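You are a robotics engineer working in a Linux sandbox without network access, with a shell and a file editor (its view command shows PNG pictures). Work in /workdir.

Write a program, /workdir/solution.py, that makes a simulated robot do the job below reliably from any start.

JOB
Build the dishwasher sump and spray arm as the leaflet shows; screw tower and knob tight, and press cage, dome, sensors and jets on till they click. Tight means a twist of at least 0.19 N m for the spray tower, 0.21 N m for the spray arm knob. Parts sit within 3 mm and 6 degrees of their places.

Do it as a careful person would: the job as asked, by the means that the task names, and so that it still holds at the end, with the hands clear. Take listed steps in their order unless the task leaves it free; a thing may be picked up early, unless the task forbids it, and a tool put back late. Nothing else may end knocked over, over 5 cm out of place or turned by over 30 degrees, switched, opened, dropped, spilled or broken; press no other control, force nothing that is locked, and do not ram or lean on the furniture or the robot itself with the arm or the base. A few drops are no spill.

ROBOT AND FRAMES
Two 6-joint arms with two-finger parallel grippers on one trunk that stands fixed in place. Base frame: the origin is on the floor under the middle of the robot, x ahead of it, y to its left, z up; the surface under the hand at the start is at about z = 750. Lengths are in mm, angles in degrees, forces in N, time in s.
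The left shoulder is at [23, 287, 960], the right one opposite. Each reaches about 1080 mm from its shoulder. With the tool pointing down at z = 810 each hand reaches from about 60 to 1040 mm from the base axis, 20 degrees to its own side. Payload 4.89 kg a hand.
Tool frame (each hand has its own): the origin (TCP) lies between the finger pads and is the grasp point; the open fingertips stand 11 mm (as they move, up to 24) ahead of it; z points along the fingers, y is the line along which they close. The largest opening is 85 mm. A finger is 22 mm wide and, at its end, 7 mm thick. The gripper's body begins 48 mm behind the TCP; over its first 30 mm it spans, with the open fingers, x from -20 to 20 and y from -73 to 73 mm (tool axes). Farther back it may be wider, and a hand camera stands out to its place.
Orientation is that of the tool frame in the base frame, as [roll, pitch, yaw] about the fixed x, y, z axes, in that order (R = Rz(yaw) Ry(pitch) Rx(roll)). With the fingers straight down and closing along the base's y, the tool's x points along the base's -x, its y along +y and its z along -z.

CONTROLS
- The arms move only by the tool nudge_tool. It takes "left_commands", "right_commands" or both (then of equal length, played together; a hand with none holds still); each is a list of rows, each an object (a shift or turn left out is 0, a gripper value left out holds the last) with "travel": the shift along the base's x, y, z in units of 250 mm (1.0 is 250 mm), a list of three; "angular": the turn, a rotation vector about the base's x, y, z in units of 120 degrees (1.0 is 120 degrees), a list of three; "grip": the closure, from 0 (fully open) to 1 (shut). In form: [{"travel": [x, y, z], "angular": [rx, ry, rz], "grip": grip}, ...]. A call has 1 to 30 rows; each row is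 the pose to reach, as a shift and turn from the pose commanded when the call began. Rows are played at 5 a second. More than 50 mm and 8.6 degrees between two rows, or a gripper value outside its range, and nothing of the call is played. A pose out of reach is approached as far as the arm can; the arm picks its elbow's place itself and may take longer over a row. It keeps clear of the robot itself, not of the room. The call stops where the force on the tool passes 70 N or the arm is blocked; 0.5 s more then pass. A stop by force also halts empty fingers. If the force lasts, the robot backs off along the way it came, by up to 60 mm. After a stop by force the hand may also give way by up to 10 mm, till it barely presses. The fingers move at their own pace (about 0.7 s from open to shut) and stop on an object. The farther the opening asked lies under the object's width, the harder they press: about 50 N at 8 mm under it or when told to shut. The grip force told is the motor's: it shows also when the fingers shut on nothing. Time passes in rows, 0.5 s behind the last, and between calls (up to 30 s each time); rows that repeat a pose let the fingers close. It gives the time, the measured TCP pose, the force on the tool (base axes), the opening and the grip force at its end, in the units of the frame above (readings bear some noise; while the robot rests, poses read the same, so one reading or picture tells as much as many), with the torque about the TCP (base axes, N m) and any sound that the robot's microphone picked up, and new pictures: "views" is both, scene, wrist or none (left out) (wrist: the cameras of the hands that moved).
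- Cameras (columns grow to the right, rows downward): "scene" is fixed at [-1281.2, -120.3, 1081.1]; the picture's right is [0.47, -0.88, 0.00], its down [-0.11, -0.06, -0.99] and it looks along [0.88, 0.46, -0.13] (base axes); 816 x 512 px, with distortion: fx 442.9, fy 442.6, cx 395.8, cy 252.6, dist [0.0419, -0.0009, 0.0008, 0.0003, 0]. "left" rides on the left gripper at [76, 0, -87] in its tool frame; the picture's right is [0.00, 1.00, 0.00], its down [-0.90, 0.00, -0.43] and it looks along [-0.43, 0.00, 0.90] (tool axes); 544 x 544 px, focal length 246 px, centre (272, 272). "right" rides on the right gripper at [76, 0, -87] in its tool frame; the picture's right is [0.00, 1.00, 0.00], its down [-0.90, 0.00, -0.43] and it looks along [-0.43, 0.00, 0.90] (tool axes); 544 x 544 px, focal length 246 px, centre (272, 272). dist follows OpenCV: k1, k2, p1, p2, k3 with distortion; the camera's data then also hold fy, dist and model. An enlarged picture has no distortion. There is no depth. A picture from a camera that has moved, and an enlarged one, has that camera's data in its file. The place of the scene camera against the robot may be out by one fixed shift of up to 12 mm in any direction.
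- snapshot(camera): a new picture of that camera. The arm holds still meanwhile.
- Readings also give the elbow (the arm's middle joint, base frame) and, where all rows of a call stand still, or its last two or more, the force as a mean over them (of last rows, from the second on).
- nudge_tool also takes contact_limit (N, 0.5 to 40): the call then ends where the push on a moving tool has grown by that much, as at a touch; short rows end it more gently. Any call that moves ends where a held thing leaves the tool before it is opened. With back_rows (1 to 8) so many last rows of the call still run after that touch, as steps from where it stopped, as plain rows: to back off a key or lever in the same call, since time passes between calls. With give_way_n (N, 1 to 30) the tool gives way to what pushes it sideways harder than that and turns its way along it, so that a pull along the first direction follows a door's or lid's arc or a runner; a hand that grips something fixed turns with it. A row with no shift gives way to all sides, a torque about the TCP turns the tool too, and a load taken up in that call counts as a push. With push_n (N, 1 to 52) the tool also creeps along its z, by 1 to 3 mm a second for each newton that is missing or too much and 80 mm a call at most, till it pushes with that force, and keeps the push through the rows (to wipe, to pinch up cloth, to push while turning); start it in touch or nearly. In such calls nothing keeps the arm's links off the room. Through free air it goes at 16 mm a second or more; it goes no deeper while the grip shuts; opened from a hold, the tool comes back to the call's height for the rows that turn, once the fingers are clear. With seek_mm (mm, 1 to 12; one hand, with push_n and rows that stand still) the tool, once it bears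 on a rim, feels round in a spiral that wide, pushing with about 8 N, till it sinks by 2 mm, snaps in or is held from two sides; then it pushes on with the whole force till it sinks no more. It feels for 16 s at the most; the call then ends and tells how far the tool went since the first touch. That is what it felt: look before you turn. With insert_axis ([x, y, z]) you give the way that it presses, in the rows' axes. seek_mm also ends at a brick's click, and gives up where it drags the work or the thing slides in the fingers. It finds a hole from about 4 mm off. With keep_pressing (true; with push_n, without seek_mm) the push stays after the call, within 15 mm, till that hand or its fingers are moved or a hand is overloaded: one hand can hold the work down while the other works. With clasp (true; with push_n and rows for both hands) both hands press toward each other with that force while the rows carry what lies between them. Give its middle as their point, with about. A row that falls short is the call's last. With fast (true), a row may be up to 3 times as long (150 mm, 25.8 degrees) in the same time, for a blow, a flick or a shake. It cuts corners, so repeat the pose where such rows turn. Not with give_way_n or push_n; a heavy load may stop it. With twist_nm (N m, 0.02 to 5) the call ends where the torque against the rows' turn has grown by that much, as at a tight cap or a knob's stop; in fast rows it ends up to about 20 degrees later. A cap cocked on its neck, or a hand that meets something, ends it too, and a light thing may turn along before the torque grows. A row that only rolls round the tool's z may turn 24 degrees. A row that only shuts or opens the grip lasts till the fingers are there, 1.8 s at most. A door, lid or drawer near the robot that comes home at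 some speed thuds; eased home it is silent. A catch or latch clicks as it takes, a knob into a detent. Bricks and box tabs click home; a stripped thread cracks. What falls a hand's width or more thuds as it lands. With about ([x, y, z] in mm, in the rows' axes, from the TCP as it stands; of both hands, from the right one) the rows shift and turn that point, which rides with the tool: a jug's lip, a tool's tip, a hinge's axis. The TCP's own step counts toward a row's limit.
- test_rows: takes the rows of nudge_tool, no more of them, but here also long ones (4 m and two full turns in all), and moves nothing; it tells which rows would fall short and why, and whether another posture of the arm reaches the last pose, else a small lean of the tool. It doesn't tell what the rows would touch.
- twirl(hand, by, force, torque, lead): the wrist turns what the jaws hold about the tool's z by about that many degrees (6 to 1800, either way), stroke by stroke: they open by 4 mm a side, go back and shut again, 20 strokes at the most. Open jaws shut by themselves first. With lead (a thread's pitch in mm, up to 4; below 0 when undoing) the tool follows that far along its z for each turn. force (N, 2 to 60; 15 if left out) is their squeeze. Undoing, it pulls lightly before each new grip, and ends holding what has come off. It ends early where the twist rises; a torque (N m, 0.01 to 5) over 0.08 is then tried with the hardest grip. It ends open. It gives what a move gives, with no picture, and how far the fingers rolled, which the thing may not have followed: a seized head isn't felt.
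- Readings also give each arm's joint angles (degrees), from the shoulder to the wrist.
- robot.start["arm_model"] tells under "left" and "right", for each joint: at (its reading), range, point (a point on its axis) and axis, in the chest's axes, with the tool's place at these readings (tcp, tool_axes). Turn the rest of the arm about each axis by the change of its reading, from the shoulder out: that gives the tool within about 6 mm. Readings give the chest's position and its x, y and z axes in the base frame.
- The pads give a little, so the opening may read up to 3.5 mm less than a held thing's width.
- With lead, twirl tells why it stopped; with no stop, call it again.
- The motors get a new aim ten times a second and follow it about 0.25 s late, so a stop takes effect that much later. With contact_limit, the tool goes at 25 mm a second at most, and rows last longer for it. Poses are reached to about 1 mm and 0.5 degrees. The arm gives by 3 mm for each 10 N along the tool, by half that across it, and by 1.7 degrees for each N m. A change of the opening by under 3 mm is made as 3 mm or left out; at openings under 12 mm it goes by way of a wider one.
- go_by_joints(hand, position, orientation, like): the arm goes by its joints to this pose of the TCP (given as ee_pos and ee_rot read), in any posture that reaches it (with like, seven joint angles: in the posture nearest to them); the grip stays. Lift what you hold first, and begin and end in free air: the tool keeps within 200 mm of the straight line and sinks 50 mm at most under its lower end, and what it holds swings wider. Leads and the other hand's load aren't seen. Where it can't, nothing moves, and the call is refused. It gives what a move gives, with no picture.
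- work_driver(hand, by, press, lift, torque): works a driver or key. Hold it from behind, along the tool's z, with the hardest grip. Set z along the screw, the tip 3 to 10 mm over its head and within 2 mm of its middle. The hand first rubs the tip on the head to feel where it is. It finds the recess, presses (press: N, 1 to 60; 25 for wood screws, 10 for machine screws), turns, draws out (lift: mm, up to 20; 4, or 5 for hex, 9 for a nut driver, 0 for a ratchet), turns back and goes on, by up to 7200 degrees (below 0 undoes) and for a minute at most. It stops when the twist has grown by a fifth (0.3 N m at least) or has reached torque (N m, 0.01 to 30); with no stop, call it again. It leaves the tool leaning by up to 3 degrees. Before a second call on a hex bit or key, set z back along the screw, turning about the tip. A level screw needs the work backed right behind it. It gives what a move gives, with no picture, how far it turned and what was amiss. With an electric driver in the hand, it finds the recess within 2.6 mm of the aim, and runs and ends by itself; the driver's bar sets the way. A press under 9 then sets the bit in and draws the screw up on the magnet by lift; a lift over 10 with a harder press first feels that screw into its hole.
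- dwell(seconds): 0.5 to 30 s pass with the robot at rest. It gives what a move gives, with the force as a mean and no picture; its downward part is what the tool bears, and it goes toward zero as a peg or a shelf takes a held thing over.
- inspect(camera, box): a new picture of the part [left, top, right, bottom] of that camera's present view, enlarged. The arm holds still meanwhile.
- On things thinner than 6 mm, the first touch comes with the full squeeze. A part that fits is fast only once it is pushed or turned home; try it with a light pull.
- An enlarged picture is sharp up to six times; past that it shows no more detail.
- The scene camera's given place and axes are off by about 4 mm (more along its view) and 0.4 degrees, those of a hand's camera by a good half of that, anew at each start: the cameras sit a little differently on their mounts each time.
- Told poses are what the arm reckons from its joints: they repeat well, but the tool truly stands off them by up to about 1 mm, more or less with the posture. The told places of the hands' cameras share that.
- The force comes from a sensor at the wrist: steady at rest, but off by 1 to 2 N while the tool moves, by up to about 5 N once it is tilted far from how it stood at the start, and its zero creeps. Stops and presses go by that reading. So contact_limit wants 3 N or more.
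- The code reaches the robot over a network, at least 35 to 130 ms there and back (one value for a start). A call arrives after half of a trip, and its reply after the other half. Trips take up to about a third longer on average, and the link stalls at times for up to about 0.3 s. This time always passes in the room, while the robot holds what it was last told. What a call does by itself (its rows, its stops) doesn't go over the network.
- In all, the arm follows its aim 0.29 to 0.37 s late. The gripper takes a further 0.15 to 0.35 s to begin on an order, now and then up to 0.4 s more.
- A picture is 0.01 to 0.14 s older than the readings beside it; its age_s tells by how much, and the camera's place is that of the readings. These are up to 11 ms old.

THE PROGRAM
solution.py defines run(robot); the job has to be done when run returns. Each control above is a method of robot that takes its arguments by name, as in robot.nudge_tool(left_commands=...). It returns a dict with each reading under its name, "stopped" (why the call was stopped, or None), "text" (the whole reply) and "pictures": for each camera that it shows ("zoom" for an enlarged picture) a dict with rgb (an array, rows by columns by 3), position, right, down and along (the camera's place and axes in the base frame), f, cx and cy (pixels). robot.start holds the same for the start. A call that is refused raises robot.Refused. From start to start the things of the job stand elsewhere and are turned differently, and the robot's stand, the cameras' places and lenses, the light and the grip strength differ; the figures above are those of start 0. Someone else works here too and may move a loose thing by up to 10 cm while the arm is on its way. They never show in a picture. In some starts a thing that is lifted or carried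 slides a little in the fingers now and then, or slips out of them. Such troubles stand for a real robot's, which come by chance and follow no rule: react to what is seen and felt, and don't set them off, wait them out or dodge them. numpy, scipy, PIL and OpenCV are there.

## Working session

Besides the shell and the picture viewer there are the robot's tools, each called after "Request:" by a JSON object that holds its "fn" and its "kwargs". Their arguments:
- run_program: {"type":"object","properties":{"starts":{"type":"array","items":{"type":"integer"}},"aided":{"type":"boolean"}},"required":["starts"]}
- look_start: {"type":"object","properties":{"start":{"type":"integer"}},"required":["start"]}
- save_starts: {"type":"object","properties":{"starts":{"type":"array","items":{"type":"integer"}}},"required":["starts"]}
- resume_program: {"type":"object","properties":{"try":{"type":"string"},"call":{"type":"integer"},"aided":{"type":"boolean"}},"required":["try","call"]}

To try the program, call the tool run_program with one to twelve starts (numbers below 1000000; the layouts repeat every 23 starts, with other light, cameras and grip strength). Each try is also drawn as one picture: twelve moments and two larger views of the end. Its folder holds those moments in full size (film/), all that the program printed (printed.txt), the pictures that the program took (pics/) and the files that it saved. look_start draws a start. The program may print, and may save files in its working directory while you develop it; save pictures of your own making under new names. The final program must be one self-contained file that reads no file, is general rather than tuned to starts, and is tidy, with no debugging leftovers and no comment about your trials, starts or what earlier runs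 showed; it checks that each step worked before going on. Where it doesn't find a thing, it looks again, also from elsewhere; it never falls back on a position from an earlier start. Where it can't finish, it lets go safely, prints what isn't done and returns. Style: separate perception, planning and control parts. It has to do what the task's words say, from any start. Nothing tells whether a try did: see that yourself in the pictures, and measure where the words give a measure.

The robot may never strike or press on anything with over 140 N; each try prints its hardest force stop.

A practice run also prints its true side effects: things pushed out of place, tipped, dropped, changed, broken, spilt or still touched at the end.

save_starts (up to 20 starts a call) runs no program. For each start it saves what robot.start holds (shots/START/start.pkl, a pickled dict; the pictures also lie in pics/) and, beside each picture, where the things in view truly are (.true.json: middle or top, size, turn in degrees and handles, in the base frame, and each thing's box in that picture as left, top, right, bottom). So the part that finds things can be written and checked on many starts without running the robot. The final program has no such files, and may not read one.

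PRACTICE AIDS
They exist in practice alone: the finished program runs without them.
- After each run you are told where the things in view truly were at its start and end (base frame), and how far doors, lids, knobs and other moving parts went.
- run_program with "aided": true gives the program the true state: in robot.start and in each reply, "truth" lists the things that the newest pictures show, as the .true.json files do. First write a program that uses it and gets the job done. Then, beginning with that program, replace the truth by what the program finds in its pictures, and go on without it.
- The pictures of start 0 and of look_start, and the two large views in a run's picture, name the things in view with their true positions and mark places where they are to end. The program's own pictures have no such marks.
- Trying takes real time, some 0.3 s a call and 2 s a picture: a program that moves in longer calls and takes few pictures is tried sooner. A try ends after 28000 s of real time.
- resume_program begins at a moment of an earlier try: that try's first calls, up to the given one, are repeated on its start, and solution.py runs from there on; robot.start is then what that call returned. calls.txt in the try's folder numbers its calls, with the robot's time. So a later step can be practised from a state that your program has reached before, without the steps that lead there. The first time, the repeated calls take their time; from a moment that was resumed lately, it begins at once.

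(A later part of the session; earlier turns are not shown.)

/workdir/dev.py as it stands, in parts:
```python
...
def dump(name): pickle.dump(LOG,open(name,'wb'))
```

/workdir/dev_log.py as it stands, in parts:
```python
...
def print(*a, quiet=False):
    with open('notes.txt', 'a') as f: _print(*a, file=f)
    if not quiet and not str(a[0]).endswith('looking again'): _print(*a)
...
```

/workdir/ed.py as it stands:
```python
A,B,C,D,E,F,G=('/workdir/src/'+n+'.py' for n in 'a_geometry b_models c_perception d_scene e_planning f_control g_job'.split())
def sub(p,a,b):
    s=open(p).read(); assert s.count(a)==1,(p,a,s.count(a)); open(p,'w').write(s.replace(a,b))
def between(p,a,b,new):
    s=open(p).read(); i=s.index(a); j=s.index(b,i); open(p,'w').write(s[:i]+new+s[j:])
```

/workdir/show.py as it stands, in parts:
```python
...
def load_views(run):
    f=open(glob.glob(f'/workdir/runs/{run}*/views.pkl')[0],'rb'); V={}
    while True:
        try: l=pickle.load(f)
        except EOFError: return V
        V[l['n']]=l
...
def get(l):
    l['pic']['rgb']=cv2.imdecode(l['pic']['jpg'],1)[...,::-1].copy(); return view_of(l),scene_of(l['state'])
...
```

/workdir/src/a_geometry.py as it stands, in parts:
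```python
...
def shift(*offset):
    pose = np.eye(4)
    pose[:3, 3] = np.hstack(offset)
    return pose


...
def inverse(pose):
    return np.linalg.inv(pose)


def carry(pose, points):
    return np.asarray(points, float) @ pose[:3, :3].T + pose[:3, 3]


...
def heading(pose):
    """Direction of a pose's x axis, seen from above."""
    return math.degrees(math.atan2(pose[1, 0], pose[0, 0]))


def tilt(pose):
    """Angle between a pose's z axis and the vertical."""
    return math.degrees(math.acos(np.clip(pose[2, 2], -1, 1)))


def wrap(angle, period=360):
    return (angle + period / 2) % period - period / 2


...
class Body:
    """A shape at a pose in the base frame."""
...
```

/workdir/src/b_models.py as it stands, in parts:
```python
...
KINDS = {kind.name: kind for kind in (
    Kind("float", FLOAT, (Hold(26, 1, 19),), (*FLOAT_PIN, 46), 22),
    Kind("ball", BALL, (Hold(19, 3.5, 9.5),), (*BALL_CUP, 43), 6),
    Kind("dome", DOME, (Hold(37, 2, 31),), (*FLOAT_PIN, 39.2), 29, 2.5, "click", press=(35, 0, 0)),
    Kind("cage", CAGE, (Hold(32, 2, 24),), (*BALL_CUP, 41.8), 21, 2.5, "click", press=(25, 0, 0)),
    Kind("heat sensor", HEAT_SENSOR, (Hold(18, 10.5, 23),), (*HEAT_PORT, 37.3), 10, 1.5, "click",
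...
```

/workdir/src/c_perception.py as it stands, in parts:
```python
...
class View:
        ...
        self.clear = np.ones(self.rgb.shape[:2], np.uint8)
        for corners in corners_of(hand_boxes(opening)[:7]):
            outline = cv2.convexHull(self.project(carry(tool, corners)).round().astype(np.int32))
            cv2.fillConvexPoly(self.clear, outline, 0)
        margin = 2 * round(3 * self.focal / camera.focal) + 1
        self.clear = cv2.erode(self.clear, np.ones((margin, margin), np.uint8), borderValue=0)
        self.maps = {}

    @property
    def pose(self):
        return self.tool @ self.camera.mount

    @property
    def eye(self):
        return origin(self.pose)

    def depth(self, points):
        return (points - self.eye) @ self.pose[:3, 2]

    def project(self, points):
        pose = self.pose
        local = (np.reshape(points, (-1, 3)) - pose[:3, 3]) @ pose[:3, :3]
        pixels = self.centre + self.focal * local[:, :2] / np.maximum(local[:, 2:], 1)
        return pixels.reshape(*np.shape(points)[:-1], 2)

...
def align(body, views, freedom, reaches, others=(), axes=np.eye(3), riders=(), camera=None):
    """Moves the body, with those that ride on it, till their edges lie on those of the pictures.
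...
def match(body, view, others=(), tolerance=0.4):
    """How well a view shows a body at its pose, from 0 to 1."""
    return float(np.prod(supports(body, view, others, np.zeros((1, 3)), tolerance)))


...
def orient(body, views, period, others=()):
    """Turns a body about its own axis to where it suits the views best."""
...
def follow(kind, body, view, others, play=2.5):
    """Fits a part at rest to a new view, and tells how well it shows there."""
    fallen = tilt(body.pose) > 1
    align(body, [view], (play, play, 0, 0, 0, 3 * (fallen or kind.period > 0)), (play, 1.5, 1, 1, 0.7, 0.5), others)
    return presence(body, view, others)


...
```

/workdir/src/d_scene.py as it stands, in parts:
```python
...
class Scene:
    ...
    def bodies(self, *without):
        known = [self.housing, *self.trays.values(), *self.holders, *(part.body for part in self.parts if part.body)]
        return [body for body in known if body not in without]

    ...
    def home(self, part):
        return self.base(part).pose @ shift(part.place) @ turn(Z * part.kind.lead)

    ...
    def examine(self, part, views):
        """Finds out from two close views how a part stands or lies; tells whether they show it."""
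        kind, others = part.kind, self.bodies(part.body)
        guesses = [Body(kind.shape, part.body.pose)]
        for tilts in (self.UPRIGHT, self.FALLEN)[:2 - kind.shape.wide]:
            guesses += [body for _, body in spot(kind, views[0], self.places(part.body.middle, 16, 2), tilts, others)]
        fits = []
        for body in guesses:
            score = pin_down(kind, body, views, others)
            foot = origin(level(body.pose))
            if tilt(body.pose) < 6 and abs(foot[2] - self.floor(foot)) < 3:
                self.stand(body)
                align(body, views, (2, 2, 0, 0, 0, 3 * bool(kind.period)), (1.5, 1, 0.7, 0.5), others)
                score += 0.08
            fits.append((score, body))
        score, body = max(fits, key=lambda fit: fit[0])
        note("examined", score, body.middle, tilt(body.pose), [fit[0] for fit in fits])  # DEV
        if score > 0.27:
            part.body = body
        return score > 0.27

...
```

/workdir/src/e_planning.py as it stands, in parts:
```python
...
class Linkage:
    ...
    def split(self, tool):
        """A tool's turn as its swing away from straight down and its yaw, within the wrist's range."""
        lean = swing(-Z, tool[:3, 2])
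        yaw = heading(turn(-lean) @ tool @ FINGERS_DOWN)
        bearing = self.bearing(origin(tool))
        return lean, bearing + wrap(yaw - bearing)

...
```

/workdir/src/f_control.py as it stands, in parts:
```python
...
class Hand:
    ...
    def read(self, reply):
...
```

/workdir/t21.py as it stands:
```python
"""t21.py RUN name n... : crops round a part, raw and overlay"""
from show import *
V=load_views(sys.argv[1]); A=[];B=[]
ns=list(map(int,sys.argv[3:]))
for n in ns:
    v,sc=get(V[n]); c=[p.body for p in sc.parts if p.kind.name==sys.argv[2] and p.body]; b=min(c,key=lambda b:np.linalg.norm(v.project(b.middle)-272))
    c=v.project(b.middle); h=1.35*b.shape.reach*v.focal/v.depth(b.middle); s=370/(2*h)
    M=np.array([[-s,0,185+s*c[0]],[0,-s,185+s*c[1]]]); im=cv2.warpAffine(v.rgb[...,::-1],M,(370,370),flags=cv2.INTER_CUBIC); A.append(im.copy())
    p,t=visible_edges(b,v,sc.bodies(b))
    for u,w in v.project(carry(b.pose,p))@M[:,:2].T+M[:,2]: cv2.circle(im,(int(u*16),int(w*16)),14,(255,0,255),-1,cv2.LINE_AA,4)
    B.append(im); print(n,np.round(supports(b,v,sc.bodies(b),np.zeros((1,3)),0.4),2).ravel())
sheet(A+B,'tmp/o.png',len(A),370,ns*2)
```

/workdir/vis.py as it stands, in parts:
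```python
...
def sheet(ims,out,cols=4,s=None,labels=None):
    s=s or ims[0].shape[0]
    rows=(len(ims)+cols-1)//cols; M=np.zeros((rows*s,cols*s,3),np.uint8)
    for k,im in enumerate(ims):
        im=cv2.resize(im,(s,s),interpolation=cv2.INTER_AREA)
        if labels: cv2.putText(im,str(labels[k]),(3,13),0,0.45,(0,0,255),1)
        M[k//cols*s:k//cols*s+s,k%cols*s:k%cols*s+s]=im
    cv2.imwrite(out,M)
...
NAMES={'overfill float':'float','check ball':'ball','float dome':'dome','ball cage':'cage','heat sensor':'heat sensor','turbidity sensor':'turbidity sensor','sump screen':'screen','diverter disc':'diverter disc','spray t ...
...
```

```bash
cd /workdir; for s in 140 141 144 146; do echo "--- $s"; grep -n -B14 -A3 "sits askew" runs/037_start$s/notes.txt | cut -c1-170 | head -24; done
```

```text
--- 140
124-  [249 p64] >> heard: snap
125-  [249 p64] pressed 25 -0.74 [-4.5 -2.6 20.6] 1
126-== turbidity sensor call 250 t 482.0 cpu 79
127-  [252 p65] grip turbidity sensor 0.02 (40 -47.78 0.00 [-0.   0.  34.6])
128-  [256 p66] home in 0.65 [-0.5  0.2  0. ] 0.06
129-  [259 p67] home in 0.60 [-0.1  0.   0. ] 0.40
130-  [260 p67] gripped 28.00 28 [-0.1  0.1  0.7]
131-  [261 p68] in hand 0.60 0.38 [-1.  -0.3  1.4] [-0.1 -0.4  0.2]
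132-  [264 p69] housing 0.74 [-0.1 -0.1  0. ] -137.78
133-  [266 p70] in hand 0.70 0.09 [-0.9 -0.3  1.5] [-0.1 -0.3  0.7]
134-  [266 p70] housing 0.75 [0.1 0.2 0. ] -137.84
135-  [268 p70] inserted 1.80 2.50 [-0.3 -0.2  0.9]
136-  [272 p71] housing 0.63 [-0.1  0.2  0. ] -137.64
137-  [272 p71] seated 0.57 [ 0.1 -0.   0. ] -7.01
138:turbidity sensor: it sits askew; looking again
139-  [275 p72] grip turbidity sensor 0.03 (40 -47.78 0.00 [ 0.  -0.  34.6])
140-  [277 p73] home in 0.73 [-0.   0.4  0. ] 2.44
141-  [284 p74] home in 0.68 [ 0.  -0.2  0. ] 1.50
--- 141
116-  [254 p65] >> heard: snap
117-  [254 p65] pressed 25 -0.01 [-4.5 -3.  20.7] 1
118-== turbidity sensor call 255 t 487.0 cpu 90
119-  [257 p66] grip turbidity sensor 1.19 (40 -44.38 0.00 [-4.  -0.  34.6])
120-  [261 p67] home in 0.72 [-0.3  0.2  0. ] 0.03
121-  [264 p68] home in 0.68 [-0.  -0.2  0. ] 0.17
122-  [265 p68] gripped 27.50 28 [-0.1  0.   0.3]
123-  [266 p69] in hand 0.71 0.39 [-1.4 -0.1  0.8] [-0.1 -2.3  0.2]
124-  [269 p70] housing 0.72 [-0.2 -0.3  0. ] -134.41
125-  [271 p71] in hand 0.72 0.04 [-1.2 -0.1  0.5] [-0.1 -2.2  0.3]
126-  [271 p71] housing 0.66 [-0.5  0.1  0. ] -134.24
127-  [277 p71] inserted 1.90 2.50 [0.5 0.5 0.4]
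128-  [281 p72] housing 0.63 [ 0.3 -0.2  0. ] -134.41
129-  [281 p72] seated 0.55 [0.  0.1 0. ] -5.89
130:turbidity sensor: it sits askew; looking again
131-  [284 p73] grip turbidity sensor 0.02 (40 -44.38 0.00 [ 0.   0.  34.6])
132-  [286 p74] home in 0.70 [-0.6  0.6  0. ] 1.52
133-  [293 p75] home in 0.68 [ 0.1 -0.1  0. ] 0.78
--- 144
125-turbidity sensor: it has moved; looking again
126-  [269 p69] gone turbidity sensor
127-  [269 p69] found turbidity sensor 0.49 [471.7   1.4 773.5] 0.00
128-  [269 p69] grip turbidity sensor 0.27 (40 -31.92 0.00 [-0.   0.  34.6])
129-  [271 p70] home in 0.66 [-0.4  1.5  0. ] -3.36
130-  [278 p71] home in 0.56 [ 0.2 -0.3  0. ] -1.85
131-  [279 p71] gripped 27.90 28 [1.1 0.4 1.2]
132-  [280 p72] in hand 0.59 0.57 [-0.6 -0.1  0.8] [-0.1 -0.4  3.2]
133-  [283 p73] housing 0.71 [0.3 0.1 0. ] -136.93
134-  [285 p74] in hand 0.71 0.09 [-0.5 -0.1  0.7] [-0.1 -0.2  0.5]
135-  [285 p74] housing 0.67 [-0.   0.1  0. ] -136.86
136-  [291 p74] inserted 1.70 2.50 [0.8 0.  1.4]
137-  [295 p75] housing 0.61 [-0.3 -0.2  0. ] -136.83
138-  [295 p75] seated 0.55 [ 0. -0.  0.] -6.43
139:turbidity sensor: it sits askew; looking again
140-  [298 p76] grip turbidity sensor 0.02 (40 -46.92 0.00 [ 0.   0.  34.6])
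141-  [300 p77] home in 0.72 [-0.5  0.5  0. ] 1.89
142-  [307 p78] home in 0.66 [-0.1  0.2  0. ] 0.58
--- 146
152-  [352 p95] >> heard: snap
153-  [352 p95] pressed 25 -0.30 [-4.8 -4.4 20.5] 1
154-== turbidity sensor call 353 t 674.6 cpu 117
155-  [355 p96] grip turbidity sensor 0.01 (40 -44.95 0.00 [-0.   0.  34.6])
156-  [359 p97] home in 0.64 [-0. -0.  0.] -1.09
157-  [362 p98] home in 0.58 [0.  0.1 0. ] -0.05
158-  [363 p98] gripped 27.90 28 [ 0.1 -1.1 -0.1]
159-  [364 p99] in hand 0.61 0.23 [-0.5  0.1  0.7] [-0.  -0.1  1.2]
160-  [367 p100] housing 0.71 [-0.2  0.1  0. ] -134.96
161-  [369 p101] in hand 0.71 0.09 [-0.4  0.   0.7] [0.1 0.3 0.8]
162-  [369 p101] housing 0.63 [0.3 0.  0. ] -134.94
163-  [374 p101] inserted 2.10 2.50 [-0.1 -1.2  1.3]
164-  [378 p102] housing 0.60 [ 0.1 -0.1  0. ] -134.90
165-  [378 p102] seated 0.52 [ 0.1 -0.   0. ] -6.40
166:turbidity sensor: it sits askew; looking again
167-  [381 p103] grip turbidity sensor 0.04 (40 -44.95 0.00 [ 0.  -0.  34.6])
168-  [383 p104] home in 0.72 [-0.6  0.1  0. ] 2.53
169-  [388 p105] home in 0.67 [-0.4  0.4  0. ] 1.27
```

```bash
cd /workdir; export OMP_NUM_THREADS=1 OPENBLAS_NUM_THREADS=1; cat > t42.py <<'E'
from show import *
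import re
for d in sorted(glob.glob('runs/03[67]_start*')):
    N=open(d+'/notes.txt').read().split('\n'); V=load_views(d[5:]); on=False; out=[]
    for l in N:
        if l.startswith('=='): on='turbid' in l
        m=re.match(r'\s+\[\d+ p(\d+)\] seated (\S+) \[.*\] (\S+)',l)
        if on and m:
            n=int(m[1]); T={t['name']:t for t in V[n]['truth']}; t=[t for k,t in T.items() if 'turbid' in k]
            p=V[n]['state']['parts'][5]
            out.append((n,float(m[2]),float(m[3]),round(wrap(t[0]['yaw']-T['sump housing']['yaw'],180),1) if t else None))
    print(d[5:],out)
E
timeout 300 python3 t42.py; timeout 100 python3 t21.py 037_start140 "turbidity sensor" 66 70 71 72
```

```text
036_start115 []
036_start117 [(53, 0.54, 2.49, 0.0)]
036_start118 []
036_start121 []
036_start122 []
036_start124 [(57, 0.56, -1.96, -1.0)]
036_start126 [(82, 0.52, 3.64, 1.0)]
036_start128 [(109, 0.52, 3.07, -1.0)]
036_start130 [(60, 0.54, -1.07, 0.0)]
036_start131 [(64, 0.56, 2.96, 0.0)]
036_start132 []
036_start137 [(67, 0.56, 3.45, 1.0)]
037_start138 [(77, 0.54, 2.88, 0.0)]
037_start139 []
037_start140 [(71, 0.57, -7.01, 0.0), (78, 0.56, 2.84, 1.0)]
037_start141 [(72, 0.55, -5.89, -1.0), (79, 0.54, 3.01, 0.0)]
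037_start142 [(67, 0.53, 2.68, 0.0)]
037_start143 [(92, 0.51, 3.75, -2.0)]
037_start144 [(75, 0.55, -6.43, 0.0), (82, 0.54, 3.3, 2.0)]
037_start145 [(77, 0.54, -0.46, 1.0)]
037_start146 [(102, 0.52, -6.4, -1.0), (109, 0.52, 3.4, 0.0)]
037_start154 [(93, 0.56, 2.68, -1.0)]
037_start155 [(104, 0.57, -0.44, 0.0)]
037_start158 [(74, 0.56, 3.31, -1.0)]
66 [0.85 0.76]
70 [0.68 0.91]
71 [0.61 0.93]
72 [0.58 0.92]
```

View /workdir/tmp/o.png

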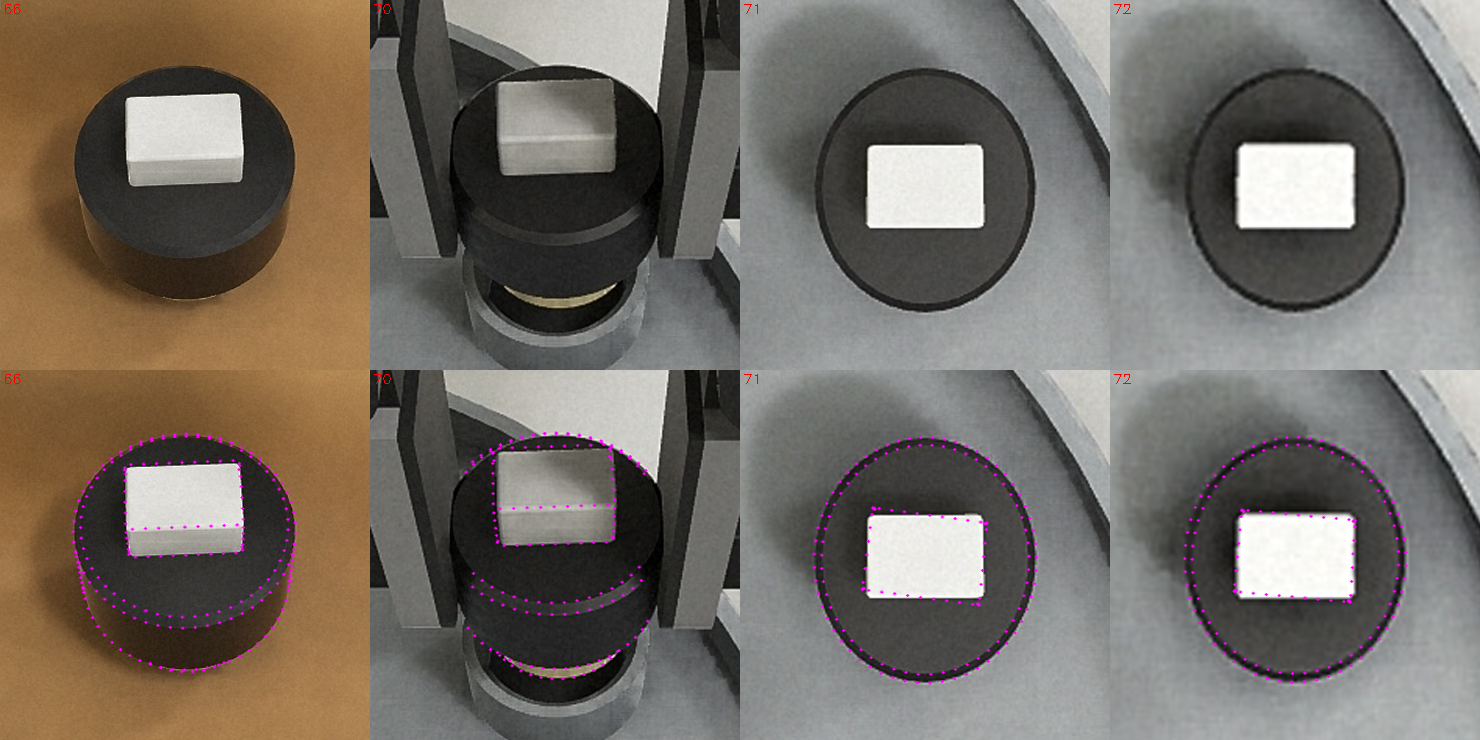

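```bash
cd /workdir; export OMP_NUM_THREADS=1 OPENBLAS_NUM_THREADS=1; cat > t42.py <<'E'
from show import *
import re
names={'turbidity sensor':('turbid',5),'heat sensor':('heat',4),'coarse filter':('coarse',10),'diverter disc':('diverter',7)}
R={}
for d in sorted(glob.glob('runs/03[67]_start*')):
    N=open(d+'/notes.txt').read().split('\n'); V=load_views(d[5:]); on=None
    for l in N:
        if l.startswith('=='): on=next((k for k in names if k in l),None)
        m=re.match(r'\s+\[\d+ p(\d+)\] seated (\S+) \[.*\] (\S+)',l)
        if on and m:
            n=int(m[1]); T={t['name']:t for t in V[n]['truth']}; t=[t for k,t in T.items() if names[on][0] in k]
            if not t or 'sump housing' not in T: continue
            v,sc=get(V[n]); p=sc.parts[names[on][1]]
            if not p.body: continue
            true=wrap(t[0]['yaw']-T['sump housing']['yaw'],p.kind.period); others=sc.bodies(p.body); row=[]
            for sig,pre in ((3,1),(10,1),(20,1),(10,2),(20,2)):
                b=Body(p.kind.shape,sc.home(p)@shift(Z*p.kind.rest))
                orient(b,[v],p.kind.period,others)
                for _ in range(pre): align(b,[v],(1.5,1.5,0,0,0,sig),(1.5,1.5,1,1,.7,.5),others)
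                row.append(wrap(heading(inverse(sc.home(p))@b.pose)-true,p.kind.period))
            R.setdefault(on,[]).append(row)
for k,r in R.items(): r=np.array(r); print(k,len(r),'rms',np.sqrt((r**2).mean(0)).round(1),'max',abs(r).max(0).round(1), 'mean',r.mean(0).round(1))
E
timeout 550 python3 t42.py
```

```text
heat sensor 17 rms [1.2 0.9 0.9 1.  1. ] max [2.4 1.7 1.9 1.9 1.9] mean [-0.8  0.2  0.3  0.3  0.4]
turbidity sensor 22 rms [3.4 0.8 0.7 0.6 0.6] max [6.2 2.1 2.1 1.5 1.3] mean [ 1.2  0.  -0.1 -0.2 -0.3]
diverter disc 15 rms [1.1 0.5 0.5 0.5 0.5] max [2.3 1.1 0.8 1.  0.9] mean [0.5 0.2 0.2 0.2 0.2]
coarse filter 18 rms [0.4 0.4 0.4 0.4 0.4] max [0.8 0.7 0.7 0.7 0.7] mean [0.  0.1 0.1 0.1 0.1]
```

```bash
cd /workdir; python3 - <<'E'
from ed import *
sub(B,'''    @property
    def solid(self):''','''    @property
    def spin(self):
        """How far a fit to a picture may turn it about its own axis."""
        return 0 if not self.period else 3 if self.shape.wide else 12

    @property
    def solid(self):''')
sub(C,'''    fallen = tilt(body.pose) > 1
    align(body, [view], (play, play, 0, 0, 0, 3 * (fallen or kind.period > 0)), (play, 1.5, 1, 1, 0.7, 0.5), others)''','''    spin = 3 if tilt(body.pose) > 1 else kind.spin
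    align(body, [view], (play, play, 0, 0, 0, spin), (play, 1.5, 1, 1, 0.7, 0.5), others)''')
sub(D,"(2, 2, 0, 0, 0, 3 * bool(kind.period))","(2, 2, 0, 0, 0, kind.spin)")
E
f(){ echo "--- $1"; awk -v p="$2" '/DROPPED/{if(index($0,p)){on=1}} on{print; n++} n>'$3'{exit}' runs/037_start$1/notes.txt | grep -v ">>" | cut -c1-150; }
f 138 "DROPPED fine" 16; f 155 "DROPPED fine" 14; f 139 "DROPPED float" 14; f 143 "DROPPED cage" 14; f 142 "DROPPED diverter" 14; f 142 "DROPPED tower" 14
```

```text
--- 138
  [477 p103] DROPPED fine filter 12 [  0.6 -55.4 182.5]
fine filter: it slipped out of the fingers; looking again
  [480 p104] LANDED ((fine filter [ 44.6 -31.6  59.9] 94))
  [482 p105] LANDED ((fine filter [ 44.6 -31.6  59.9] 94))
  [523 p117] found fine filter 0.24 [ 557.  -352.7  768.1] 180.00
  [529 p120] examined 0.12 [ 559.4 -352.3  748.7] 171.62 (0.12 0.09 0.04 -0.00 0.11 0.03 0.10)
fine filter: a closer look does not show it; looking again
  [536 p123] examined 0.12 [ 559.4 -352.7  748.5] 171.13 (0.12 0.08 0.04 -0.00 0.10 0.06 -0.00)
fine filter: a closer look does not show it; looking again
  [563 p134] found fine filter 0.45 [634.4 170.5 779.3] 110.08
  [568 p135] gone fine filter
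fine filter: it is not where it was; looking again
  [599 p143] found fine filter 0.48 [821.8 354.3 775.1] 95.42
  [601 p144] gone fine filter
fine filter: it is not where it was; looking again
  [618 p150] found fine filter 0.46 [821.5 354.1 775.1] 95.50
  [620 p151] gone fine filter
--- 155
  [584 p137] DROPPED fine filter 13 [  0.1 -56.9 183.6]
fine filter: it slipped out of the fingers; looking again
  [587 p138] LANDED ((fine filter [  2.9 -54.1  62.2] 31))
  [589 p139] LANDED ((fine filter [  2.9 -54.1  62.2] 31))
  [630 p151] found fine filter 0.33 [ 644.6 -266.5  779. ] 107.20
  [632 p152] gone fine filter
fine filter: it is not where it was; looking again
  [639 p155] found fine filter 0.39 [674.6 -88.8 802.8] 0.00
  [641 p156] gone fine filter
fine filter: it is not where it was; looking again
  [648 p159] found fine filter 0.54 [ 802.2 -136.   767.8] 180.00
  [654 p162] examined 0.16 [ 798.7 -137.2  790. ] 96.37 (0.06 0.00 0.09 0.09 0.15 0.02 0.16)
fine filter: a closer look does not show it; looking again
  [661 p165] examined 0.23 [ 797.8 -142.9  754.6] 10.42 (0.06 0.23 0.11 0.14 0.16 0.11 0.08)
fine filter: a closer look does not show it; looking again
--- 139
  [47 p15] DROPPED float 9 [-69.8 -22.6 122.2]
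float: it slipped out of the fingers; looking again
  [50 p16] LANDED ((overfill float [-95.9 -30.6  52.6] 14))
  [50 p16] found float 0.74 [659.5 137.4 795.4] 0.00
  [52 p17] LANDED ((overfill float [-95.9 -30.6  52.6] 14))
  [52 p17] grip float 2.13 (38 -104.88 0.00 [-0.  -0.  33.4])
  [56 p18] home in 0.22 [1.2 0.6 0. ] -0.00
  [59 p19] home in 0.17 [0.2 0.3 0. ] -0.00
float: it has moved; looking again
  [62 p20] grip float 2.13 (38 -104.88 0.00 [ 0.  -0.  33.4])
  [64 p21] home in 0.21 [0.1 1.3 0. ] -0.00
  [67 p22] home in 0.16 [0.6 0.3 0. ] -0.00
float: it has moved; looking again
  [74 p24] found float 0.83 [665.7 148.7 765.4] 113.50
  [78 p25] gone float
--- 143
  [186 p43] DROPPED cage 10 [-69.1  39.  125.1]
cage: it slipped out of the fingers; looking again
  [189 p44] LANDED ((ball cage [-92.   21.9  54.9] 0))
  [189 p44] found cage 0.74 [765.1 110.4 797.6] 0.00
  [191 p45] LANDED ((ball cage [-92.   21.9  54.9] 0))
  [191 p45] grip cage 0.90 (44 -59.95 0.00 [-4.   0.  29.4])
  [195 p46] home in 0.18 [ 0.4 -1.   0. ] -0.00
cage: it has moved; looking again
  [198 p47] grip cage 0.90 (44 -59.95 0.00 [-4.   0.  29.4])
  [200 p48] home in 0.16 [ 0.6 -0.4  0. ] -0.00
cage: it has moved; looking again
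  [203 p49] found cage 0.40 [661.2 100.  797.6] 0.00
  [208 p50] gone cage
cage: it is not where it was; looking again
  [213 p52] found cage 0.52 [703.3  45.8 797.6] 0.00
--- 142
  [363 p87] DROPPED diverter disc 11 [ 27.2  12.9 132.1]
diverter disc: it slipped out of the fingers; looking again
  [366 p88] LANDED ((diverter disc [92.9  1.4 45.8] 121))
  [366 p88] found diverter disc 0.52 [571.4  19.1 800.2] 112.61
  [368 p89] LANDED ((diverter disc [92.9  1.4 45.8] 121))
  [368 p89] gone diverter disc
  [368 p89] found diverter disc 0.49 [586.6  21.3 800.2] 112.64
  [372 p91] examined 0.74 [586.5  21.4 797.1] 120.65 (0.73 0.14 0.07 0.02 0.74 0.10 0.12)
  [372 p91] grip diverter disc 34.76 (43.20 36.28 7.00 [-12.3   4.   15.4])
  [376 p92] home in 0.74 [0.2 0.4 0. ] 0.05
  [381 p93] home in 0.72 [ 0.  -0.1  0. ] 0.03
  [382 p93] gripped 9.80 31.20 [0.7 1.2 8.3]
diverter disc: the fingers did not close on it as they should; looking again
  [386 p94] gone diverter disc
  [386 p94] found diverter disc 0.54 [593.7  14.5 800.2] 114.24
--- 142
  [450 p114] DROPPED tower 9 [117.5  53.3 148. ]
tower: it slipped out of the fingers; looking again
  [453 p115] LANDED ((spray tower [116.6  58.9  44.8] 16))
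  [453 p115] found tower 0.17 [594.9 -27.9 771.1] 110.93
  [455 p116] LANDED ((spray tower [116.6  58.9  44.8] 16))
  [455 p116] gone tower
tower: it is not where it was; looking again
  [460 p118] found tower 0.26 [628.5 -20.8 771.1] 110.08
  [466 p121] examined 0.18 [617.  -30.  790.7] 0.00 (0.01 0.18 0.07 -0.03 0.11 -0.01 0.10)
tower: a closer look does not show it; looking again
  [473 p124] examined 0.18 [616.2 -30.  790.7] 0.00 (0.04 0.18 -0.04 0.04 0.11 0.00 0.07)
tower: a closer look does not show it; looking again
  [478 p126] found tower 0.18 [603.2 -57.2 771.1] 111.27
  [480 p127] gone tower
  [480 p127] found tower 0.23 [622.3 -15.8 771.1] 109.37
```

```bash
cd /workdir; export OMP_NUM_THREADS=1 OPENBLAS_NUM_THREADS=1; cat > t43.py <<'E'
"""t43.py run:n:key ... crops round the TRUE place of a part"""
from show import *
A=[];L=[]
for a in sys.argv[1:]:
    r,n,key=a.split(':'); r=r if '_' in r else '037_start'+r; l=load_views(r)[int(n)]; v,sc=get(l)
    t=[t for t in l['truth'] if key in t['name']]
    if not t: print(a,'not in view'); continue
    t=t[0]; c=np.array(t['centre']); print(a,t['name'],carry(inverse(sc.housing.pose),c).round(),t.get('tilt'))
    px=v.project(c); h=60*v.focal/v.depth(c); s=300/(2*h)
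    M=np.array([[-s,0,150+s*px[0]],[0,-s,150+s*px[1]]]); A.append(cv2.warpAffine(v.rgb[...,::-1],M,(300,300),flags=cv2.INTER_CUBIC)); L.append(a)
sheet(A,'tmp/o.png',min(5,len(A)),300,L)
E
timeout 200 python3 t43.py 138:105:fine 155:139:fine 158:112:fine 139:17:overfill 143:45:cage 142:89:diverter 142:116:tower 144:122:coarse 146:156:coarse 141:171:knob 141:103:diverter 154:58:heat 144:146:bearing
```

```text
138:105:fine fine filter [ 44. -32.  60.] 94
155:139:fine fine filter [  3. -54.  62.] 31
158:112:fine fine filter [  2. -57.  64.] 48
139:17:overfill overfill float [-96. -31.  53.] 14
143:45:cage ball cage [-91.  22.  55.] 0
142:89:diverter diverter disc [92.  1. 46.] 121
142:116:tower spray tower [116.  58.  45.] 16
144:122:coarse coarse filter [161. -24.  33.] 77
146:156:coarse coarse filter [  61. -121.   22.] 148
141:171:knob spray arm knob [322.  31.  16.] 180
141:103:diverter diverter disc [103. -42.  11.] 121
154:58:heat heat sensor [122. -20.  12.] 180
144:146:bearing arm bearing ring [48.  1. 41.] 175
```

View /workdir/tmp/o.png

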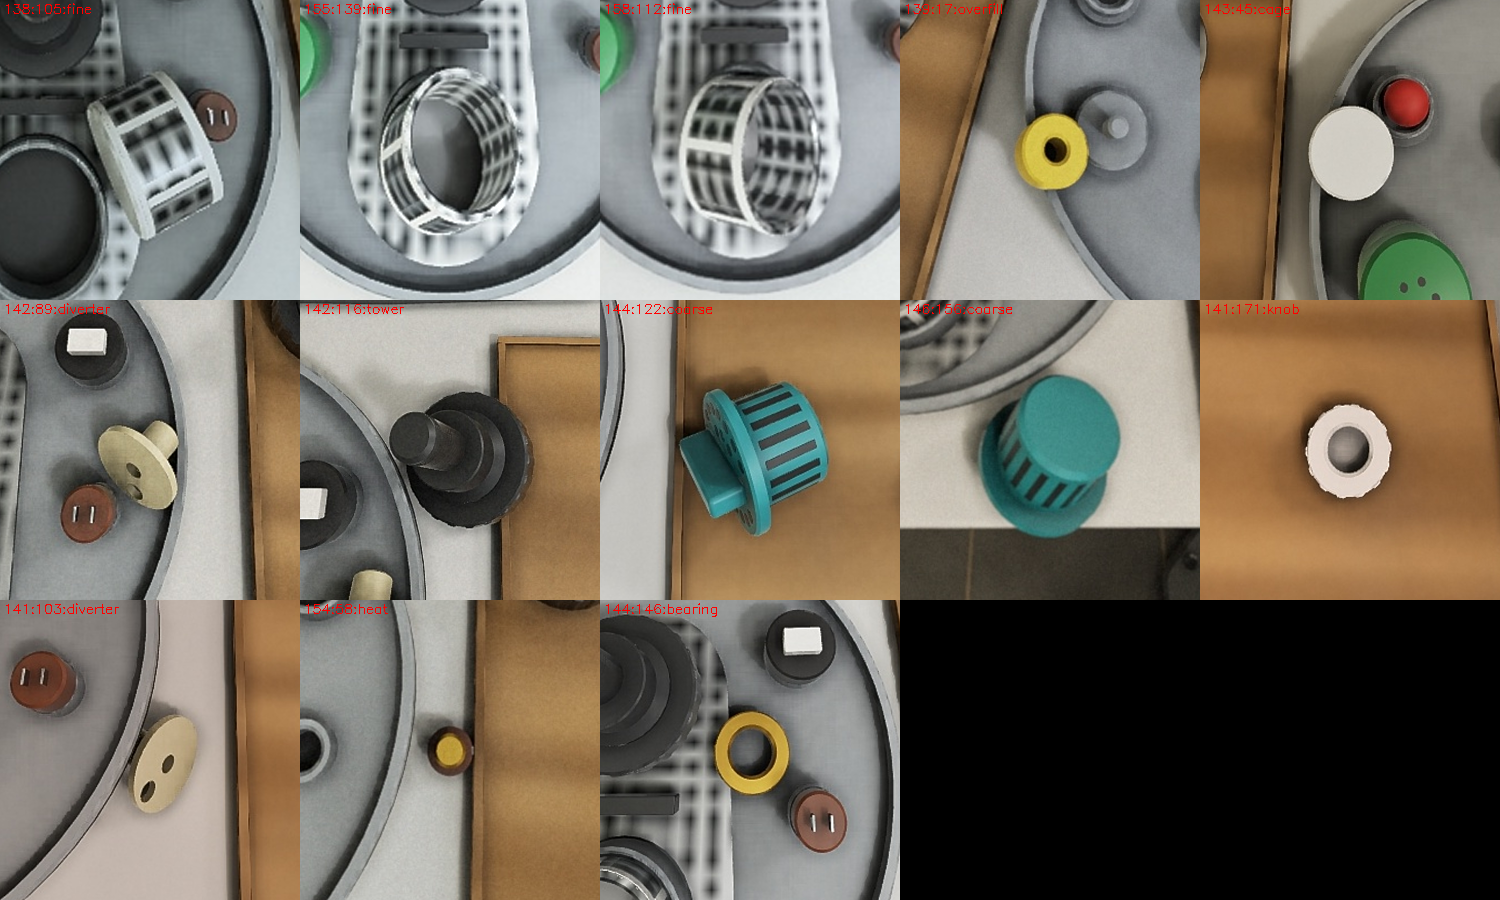

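```bash
cd /workdir; sed -n 1,30p src/a_geometry.py; grep -n "^def \|^class " src/a_geometry.py; sed -n '/^class Sphere/,$p' src/a_geometry.py; cat vis.py | head -40
```

```text
"""Builds the dishwasher sump and spray arm, step by step as the leaflet shows.

The file has five parts: geometry, models of the things, perception (hand cameras only),
planning (grips, viewpoints, clearance) and control, followed by the job itself.
Lengths are in mm, angles in degrees, forces in N; poses are 4 x 4 matrices.
"""
import itertools
import math
from dataclasses import dataclass, replace

import cv2
import numpy as np
from scipy.optimize import linear_sum_assignment
from scipy.spatial import cKDTree
from scipy.spatial.transform import Rotation

# ======================================================================================
# Geometry
# ======================================================================================

X, Y, Z = np.eye(3)
def note(*things): pass  # DEV


def unit(vectors):
    vectors = np.asarray(vectors, float)
    return vectors / np.maximum(np.linalg.norm(vectors, axis=-1, keepdims=True), 1e-9)


def shift(*offset):
22:def note(*things): pass  # DEV
25:def unit(vectors):
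30:def shift(*offset):
36:def turn(vector, about=None):
45:def inverse(pose):
49:def carry(pose, points):
53:def origin(pose):
57:def rotation_vector(pose):
61:def heading(pose):
66:def tilt(pose):
71:def wrap(angle, period=360):
75:def swing(start, end):
83:def level(pose):
88:def ring(count, start=0.0):
94:def line(start, end, step):
101:def circle(centre, radius, step):
107:def stacked(pairs):
112:class Lathe:
173:class Sphere(Lathe):
187:class Prism:
233:def block(colour, xs, ys, zs):
237:class Shape:
283:class Body:
class Sphere(Lathe):
    """Ball that rests on the origin; its only edge is its outline."""

    def __init__(self, colour, radius):
        angles = np.linspace(0, math.pi, 9)
        super().__init__(colour, radius * np.column_stack([np.sin(angles), 1 - np.cos(angles)]))

    def edges(self, eye, step):
        radius, facing = self.radii.max(), turn(swing(Z, unit(eye - self.centre)))
        sine = radius / np.linalg.norm(eye - self.centre)
        points, tangents = circle(Z * radius * sine, radius * math.sqrt(1 - sine ** 2), step)
        return self.centre + carry(facing, points), carry(facing, tangents)


class Prism:
    """Upright prism over a convex outline, with round holes (x, y, radius) through it."""

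    def __init__(self, colour, outline, low, high, holes=()):
        self.colour, self.low, self.high, self.holes = colour, low, high, holes
        outline = cv2.convexHull(np.array(outline, np.float32), clockwise=False)[:, 0].astype(float)
        self.corners = np.column_stack([outline, np.zeros(len(outline))])
        self.sides = list(zip(self.corners, np.roll(self.corners, -1, axis=0)))
        self.normals = np.array([unit(np.cross(end - start, Z)) for start, end in self.sides])
        self.offsets = (self.normals * self.corners).sum(axis=1)
        self.centre = (self.corners.min(axis=0) + self.corners.max(axis=0) + Z * (low + high)) / 2
        self.reach = np.linalg.norm(self.corners + Z * low - self.centre, axis=1).max()

    def covers(self, points, skin):
        inside = (points @ self.normals.T < self.offsets - skin).all(axis=-1)
        for x, y, radius in self.holes:
            inside &= np.hypot(points[..., 0] - x, points[..., 1] - y) > radius + skin
        return inside

    def contains(self, points, skin):
        return self.covers(points, skin) & (points[..., 2] > self.low + skin) & (points[..., 2] < self.high - skin)

    def edges(self, eye, step):
        found = []
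        for height in (self.low, self.high):
            found += [line(start + Z * height, end + Z * height, step) for start, end in self.sides]
            found += [circle(np.array([x, y, height]), radius, step) for x, y, radius in self.holes]
        if len(self.corners) == 4:
            found += [line(corner + Z * self.low, corner + Z * self.high, step) for corner in self.corners]
        return stacked(found)

    def surface(self, step):
        low, high = self.corners.min(axis=0), self.corners.max(axis=0)
        xs, ys, zs = (line(a * X, b * X, step)[0][:, 0]
                      for a, b in zip((*low[:2], self.low), (*high[:2], self.high)))
        face = np.array([(x, y, 0) for x in xs for y in ys])
        face = face[self.covers(face, 0)]
        found = [(face + Z * height, np.tile(Z * side, (len(face), 1)))
                 for height, side in ((self.low, -1), (self.high, 1))]
        for (start, end), normal in zip(self.sides, self.normals):
            for height in zs:
                points = line(start + Z * height, end + Z * height, step)[0]
                found.append((points, np.tile(normal, (len(points), 1))))
        return stacked(found)


def block(colour, xs, ys, zs):
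    return Prism(colour, list(itertools.product(xs, ys)), *zs)


class Shape:
    """Solids that make up one rigid thing; its origin lies under the middle of its foot."""

    def __init__(self, *solids, step=2.0):
        self.solids, self.step = solids, step
        faces = [solid.surface(step) for solid in solids]
        points, normals = stacked(faces)
        colours = np.repeat([solid.colour for solid in solids], [len(face[0]) for face in faces])
        outer = ~self.contains(points + 0.3 * normals, 0)
        self.points, self.normals, self.colours = points[outer], normals[outer], colours[outer]
        self.colour = max(sorted(set(self.colours)), key=list(self.colours).count)
        self.height = self.points[:, 2].max()
        self.radius = np.hypot(*self.points[:, :2].T).max()
        self.wide = self.radius > 45
        self.middle = Z * self.height / 2
        self.reach = np.linalg.norm(self.points - self.middle, axis=1).max()
        foot = np.hypot(*self.points[self.points[:, 2] < 0.3, :2].T).max(initial=0)
        self.tipping = math.degrees(math.atan2(min(foot, 40), self.points[:, 2].mean()))

    def contains(self, points, skin):
        return np.any([solid.contains(points, skin) for solid in self.solids], axis=0)

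    def edges(self, eye):
        points, tangents = stacked([solid.edges(eye, self.step * 0.75) for solid in self.solids])
        outer = ~self.contains(points, 0.2)
        return points[outer], tangents[outer]

    def hides(self, points, eye):
        """Which of the points lie behind the shape, seen from the eye."""
        hidden = np.zeros(len(points), bool)
        rays = unit(eye - points)
        for solid in self.solids:
            offset = solid.centre - points
            along = (offset * rays).sum(axis=1)
            chord = solid.reach ** 2 - (offset ** 2).sum(axis=1) + along ** 2
            chord = np.sqrt(np.maximum(chord, 0))
            near, far = np.maximum(along - chord, 0.5), along + chord
            open_rays = np.nonzero((far > near) & ~hidden)[0]
            fractions = np.linspace(0, 1, int(np.clip(2 * solid.reach, 16, 48))) ** 1.6
            depths = near[open_rays, None] + (far - near)[open_rays, None] * fractions
            probes = points[open_rays, None] + depths[..., None] * rays[open_rays, None]
            hidden[open_rays] = solid.contains(probes, 0.15).any(axis=1)
        return hidden


@dataclass(eq=False)
class Body:
    """A shape at a pose in the base frame."""
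    shape: Shape
    pose: np.ndarray

    @property
    def middle(self):
        return carry(self.pose, self.shape.middle)

    @property
    def points(self):
        return carry(self.pose, self.shape.points)

    def hides(self, points, eye):
        local = inverse(self.pose)
        return self.shape.hides(carry(local, points), carry(local, eye))
import sys; sys.path.insert(0,'/workdir/src')
import pickle
from c_perception import *
np.set_printoptions(precision=2,suppress=True,linewidth=200)
def T_of(p,R):
    T=np.eye(4);T[:3,:3]=R;T[:3,3]=p;return T
def nominal():
    c=Camera.__new__(Camera); c.focal=246.4; c.size=544; c.grey=np.full(3,.55)
    c.mount=T_of([75.8,0,-86.5],np.array([[0,1,0],[-0.9029,0,-0.43],[-0.43,0,0.9029]]).T); return c
def overlay(view,bodies,s=1,crop=None,flip=False):
    im=cv2.resize(np.ascontiguousarray(view.rgb[...,::-1]),None,fx=s,fy=s,interpolation=cv2.INTER_CUBIC)
    for b in bodies:
        p,t=visible_edges(b,view,[o for o in bodies if o is not b])
        for u,v in (view.project(carry(b.pose,p))+0.5)*s-0.5: cv2.circle(im,(int(round(u*16)),int(round(v*16))),10,(255,0,255),-1,cv2.LINE_AA,4)
    return im[::-1,::-1].copy() if flip else im
def sheet(ims,out,cols=4,s=None,labels=None):
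    s=s or ims[0].shape[0]
    rows=(len(ims)+cols-1)//cols; M=np.zeros((rows*s,cols*s,3),np.uint8)
    for k,im in enumerate(ims):
        im=cv2.resize(im,(s,s),interpolation=cv2.INTER_AREA)
        if labels: cv2.putText(im,str(labels[k]),(3,13),0,0.45,(0,0,255),1)
        M[k//cols*s:k//cols*s+s,k%cols*s:k%cols*s+s]=im
    cv2.imwrite(out,M)
def view_of(l):
    c=nominal(); c.mount=l['mount']; c.grey=l.get('grey',c.grey); return View(l['pic'],c,l['tool'],l['opening'])
def survey(s):
    import glob
    D=pickle.load(open(glob.glob(f'/workdir/runs/*_start{s}/survey.pkl')[0],'rb'))
    for side in('left','right'):
        H=Body(HOUSING,D['H'][side]); cols=[]
        for l in D['log']:
            if l['side']==side and l['tag']=='cal':
                v=view_of(l); P,_=visible_faces(H,v,()); cols.append(np.median(sample(v.smooth,v.project(P)[None])[0],0))
        for l in D['log']:
            if l['side']==side: l['grey']=np.median(cols,0)
    return D
def views(D,tag,side): return [view_of(l) for l in D['log'] if l['tag']==tag and l['side']==side]
NAMES={'overfill float':'float','check ball':'ball','float dome':'dome','ball cage':'cage','heat sensor':'heat sensor','turbidity sensor':'turbidity sensor','sump screen':'screen','diverter disc':'diverter disc','spray tower':'tower','fine filter':'fine filter','coarse filter':'coarse filter','arm bearing ring':'bearing ring','lower spray arm':'spray arm','spray arm knob':'knob','blue spray jet':'blue jet','orange spray jet':'orange jet'}
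def bgr(v): return np.ascontiguousarray(v.rgb[::-1,::-1,::-1])
```

```bash
cd /workdir; export OMP_NUM_THREADS=1 OPENBLAS_NUM_THREADS=1; cat > t44.py <<'E'
"""collects pairs of close views (examine calls) with truth -> tmp/pairs.pkl"""
from show import *
import re
out=[]
for d in sorted(glob.glob('runs/03[4-9]_start*')+glob.glob('runs/04*_start*')):
    N=open(d+'/notes.txt').read().split('\n'); V=load_views(d[5:]); on=None
    for l in N:
        if l.startswith('=='): on=next((k for k in sorted(KINDS,key=len)[::-1] if k in l),None)
        m=re.match(r'\s+\[\d+ p(\d+)\] (examined|aslant) (\S+) \[(.*?)\] (\S+)',l)
        if on and m:
            n=int(m[1]); c=np.array(m[4].split(),float)
            if n not in V or not V[n]['truth']: continue
            T=[t for t in V[n]['truth'] if NAMES.get(re.sub(r' \d+$','',t['name']))==on]
            t=min(T,key=lambda t:np.linalg.norm(np.array(t['centre'])-c),default=None)
            out.append(dict(run=d[5:],n=n,kind=on,what=m[2],score=float(m[3]),c=c,tilt=float(m[5]),true=t,views=[V[n-1],V[n]]))
pickle.dump(out,open('tmp/pairs.pkl','wb'))
import collections
print(len(out),collections.Counter((o['kind'],o['what'],o['true'] is not None and bool(np.linalg.norm(np.array(o['true']['centre'])-o['c'])<40)) for o in out))
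print(out[0]['true'])
E
timeout 500 python3 t44.py
```

```text
133 Counter({('heat sensor', 'examined', True): 54, ('spray arm', 'examined', True): 15, ('fine filter', 'examined', False): 10, ('coarse filter', 'examined', True): 10, ('diverter disc', 'examined', True): 8, ('spray arm', 'aslant', False): 7, ('tower', 'examined', True): 6, ('screen', 'examined', True): 5, ('screen', 'aslant', True): 4, ('dome', 'examined', True): 4, ('spray arm', 'aslant', True): 3, ('diverter disc', 'examined', False): 2, ('cage', 'examined', True): 2, ('float', 'examined', True): 1, ('orange jet', 'examined', False): 1, ('turbidity sensor', 'examined', True): 1})
{'name': 'heat sensor', 'centre': [334.0, -37.0, 759.0], 'size': [18.0, 18.0, 24.0], 'yaw': 96.0, 'tilt': 90, 'foot_top_z': [748.0, 769.0]}
```

```bash
cd /workdir; export OMP_NUM_THREADS=1 OPENBLAS_NUM_THREADS=1; cat > t45.py <<'E'
"""t45.py run:n:key:halfwidth ... large crops round the TRUE place"""
from show import *
A=[];L=[]
for a in sys.argv[1:]:
    r,n,key,h=a.split(':'); r=r if '_' in r else '037_start'+r; l=load_views(r)[int(n)]; v,sc=get(l)
    t=[t for t in l['truth'] if key in t['name']]
    if not t: print(a,'not in view'); continue
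    t=t[0]; c=np.array(t['centre']); print(a,t['name'],carry(inverse(sc.housing.pose),c).round(),t.get('tilt'),round(v.focal/v.depth(c),1))
    px=v.project(c); h=float(h)*v.focal/v.depth(c); s=360/(2*h)
    M=np.array([[-s,0,180+s*px[0]],[0,-s,180+s*px[1]]]); A.append(cv2.warpAffine(v.rgb[...,::-1],M,(360,360),flags=cv2.INTER_CUBIC)); L.append(a)
sheet(A,'tmp/o.png',min(4,len(A)),360,L)
E
grep -A12 "== fine filter" runs/037_start138/notes.txt | grep -v ">>" | cut -c1-80 | head -8; grep -A6 "== bearing" runs/037_start138/notes.txt | grep -v ">>"| cut -c1-80; grep -A12 "DROPPED bearing" runs/037_start144/notes.txt | grep -v ">>"| cut -c1-110
```

```text
== fine filter call 463 t 871.4 cpu 183
  [465 p100] grip fine filter 2.14 (60 -45.27 0.00 [ 0.  -0.  39.7])
  [469 p101] home in 0.60 [-0.5  0.4  0. ] -0.00
  [472 p102] home in 0.47 [ 0.2 -0.3  0. ] -0.00
  [473 p102] gripped 48.00 48 [-0.1  0.6  0.4]
  [474 p103] in hand 0.52 0.23 [ 0.4  0.1 -0.6] [-0.1 -0.6  0. ]
  [477 p103] DROPPED fine filter 12 [  0.6 -55.4 182.5]
fine filter: it slipped out of the fingers; looking again
== bearing ring call 696 t 1799.8 cpu 651
  [698 p164] grip bearing ring 1.10 (42 -45.27 0.00 [ 0.  -0.  25.1])
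  [702 p165] home in 0.79 [-0.2  0.5  0. ] 0.00
  [705 p166] home in 0.66 [ 0.2 -0.2  0. ] 0.00
  [706 p166] gripped 29.70 30 [-0.1  1.3  1.5]
  [707 p167] in hand 0.71 0.06 [-0.1  0.   0. ] [-0.  -0.3  0. ]
  [710 p168] housing 0.58 [-0.2 -0.1  0. ] -135.32
  [608 p144] DROPPED bearing ring 13 [  0.5  21.7 168.4]
bearing ring: it slipped out of the fingers; looking again
  [611 p145] LANDED ((arm bearing ring [47.8  1.7 41. ] 175))
  [611 p145] found bearing ring 0.72 [602.  123.9 789. ] 0.00
  [613 p146] LANDED ((arm bearing ring [47.8  1.7 41. ] 175))
  [613 p146] grip bearing ring inf None
  [613 p146] grip bearing ring inf None
bearing ring: there was no room for the fingers; looking again
  [616 p147] grip bearing ring inf None
  [616 p147] grip bearing ring inf None
bearing ring: there was no room for the fingers; looking again
  [619 p148] grip bearing ring inf None
  [619 p148] grip bearing ring inf None
```

```bash
cd /workdir; export OMP_NUM_THREADS=1 OPENBLAS_NUM_THREADS=1; timeout 200 python3 t45.py 138:101:fine:36 138:103:fine:36 138:105:fine:36 158:112:fine:36 138:165:bearing:22 144:146:bearing:22 141:172:knob:24 141:173:knob:24
```

```text
138:101:fine:36 fine filter [255.  75.  24.] 0 6.8
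138:103:fine:36 fine filter [255.  74.  24.] 0 4.9
138:105:fine:36 fine filter [ 44. -32.  60.] 94 1.4
158:112:fine:36 fine filter [  2. -57.  64.] 48 1.5
138:165:bearing:22 arm bearing ring [209. -26.  11.] 0 6.8
144:146:bearing:22 arm bearing ring [48.  1. 41.] 175 2.3
141:172:knob:24 spray arm knob [322.  31.  16.] 180 6.8
141:173:knob:24 spray arm knob [322.  31.  16.] 180 6.8
```

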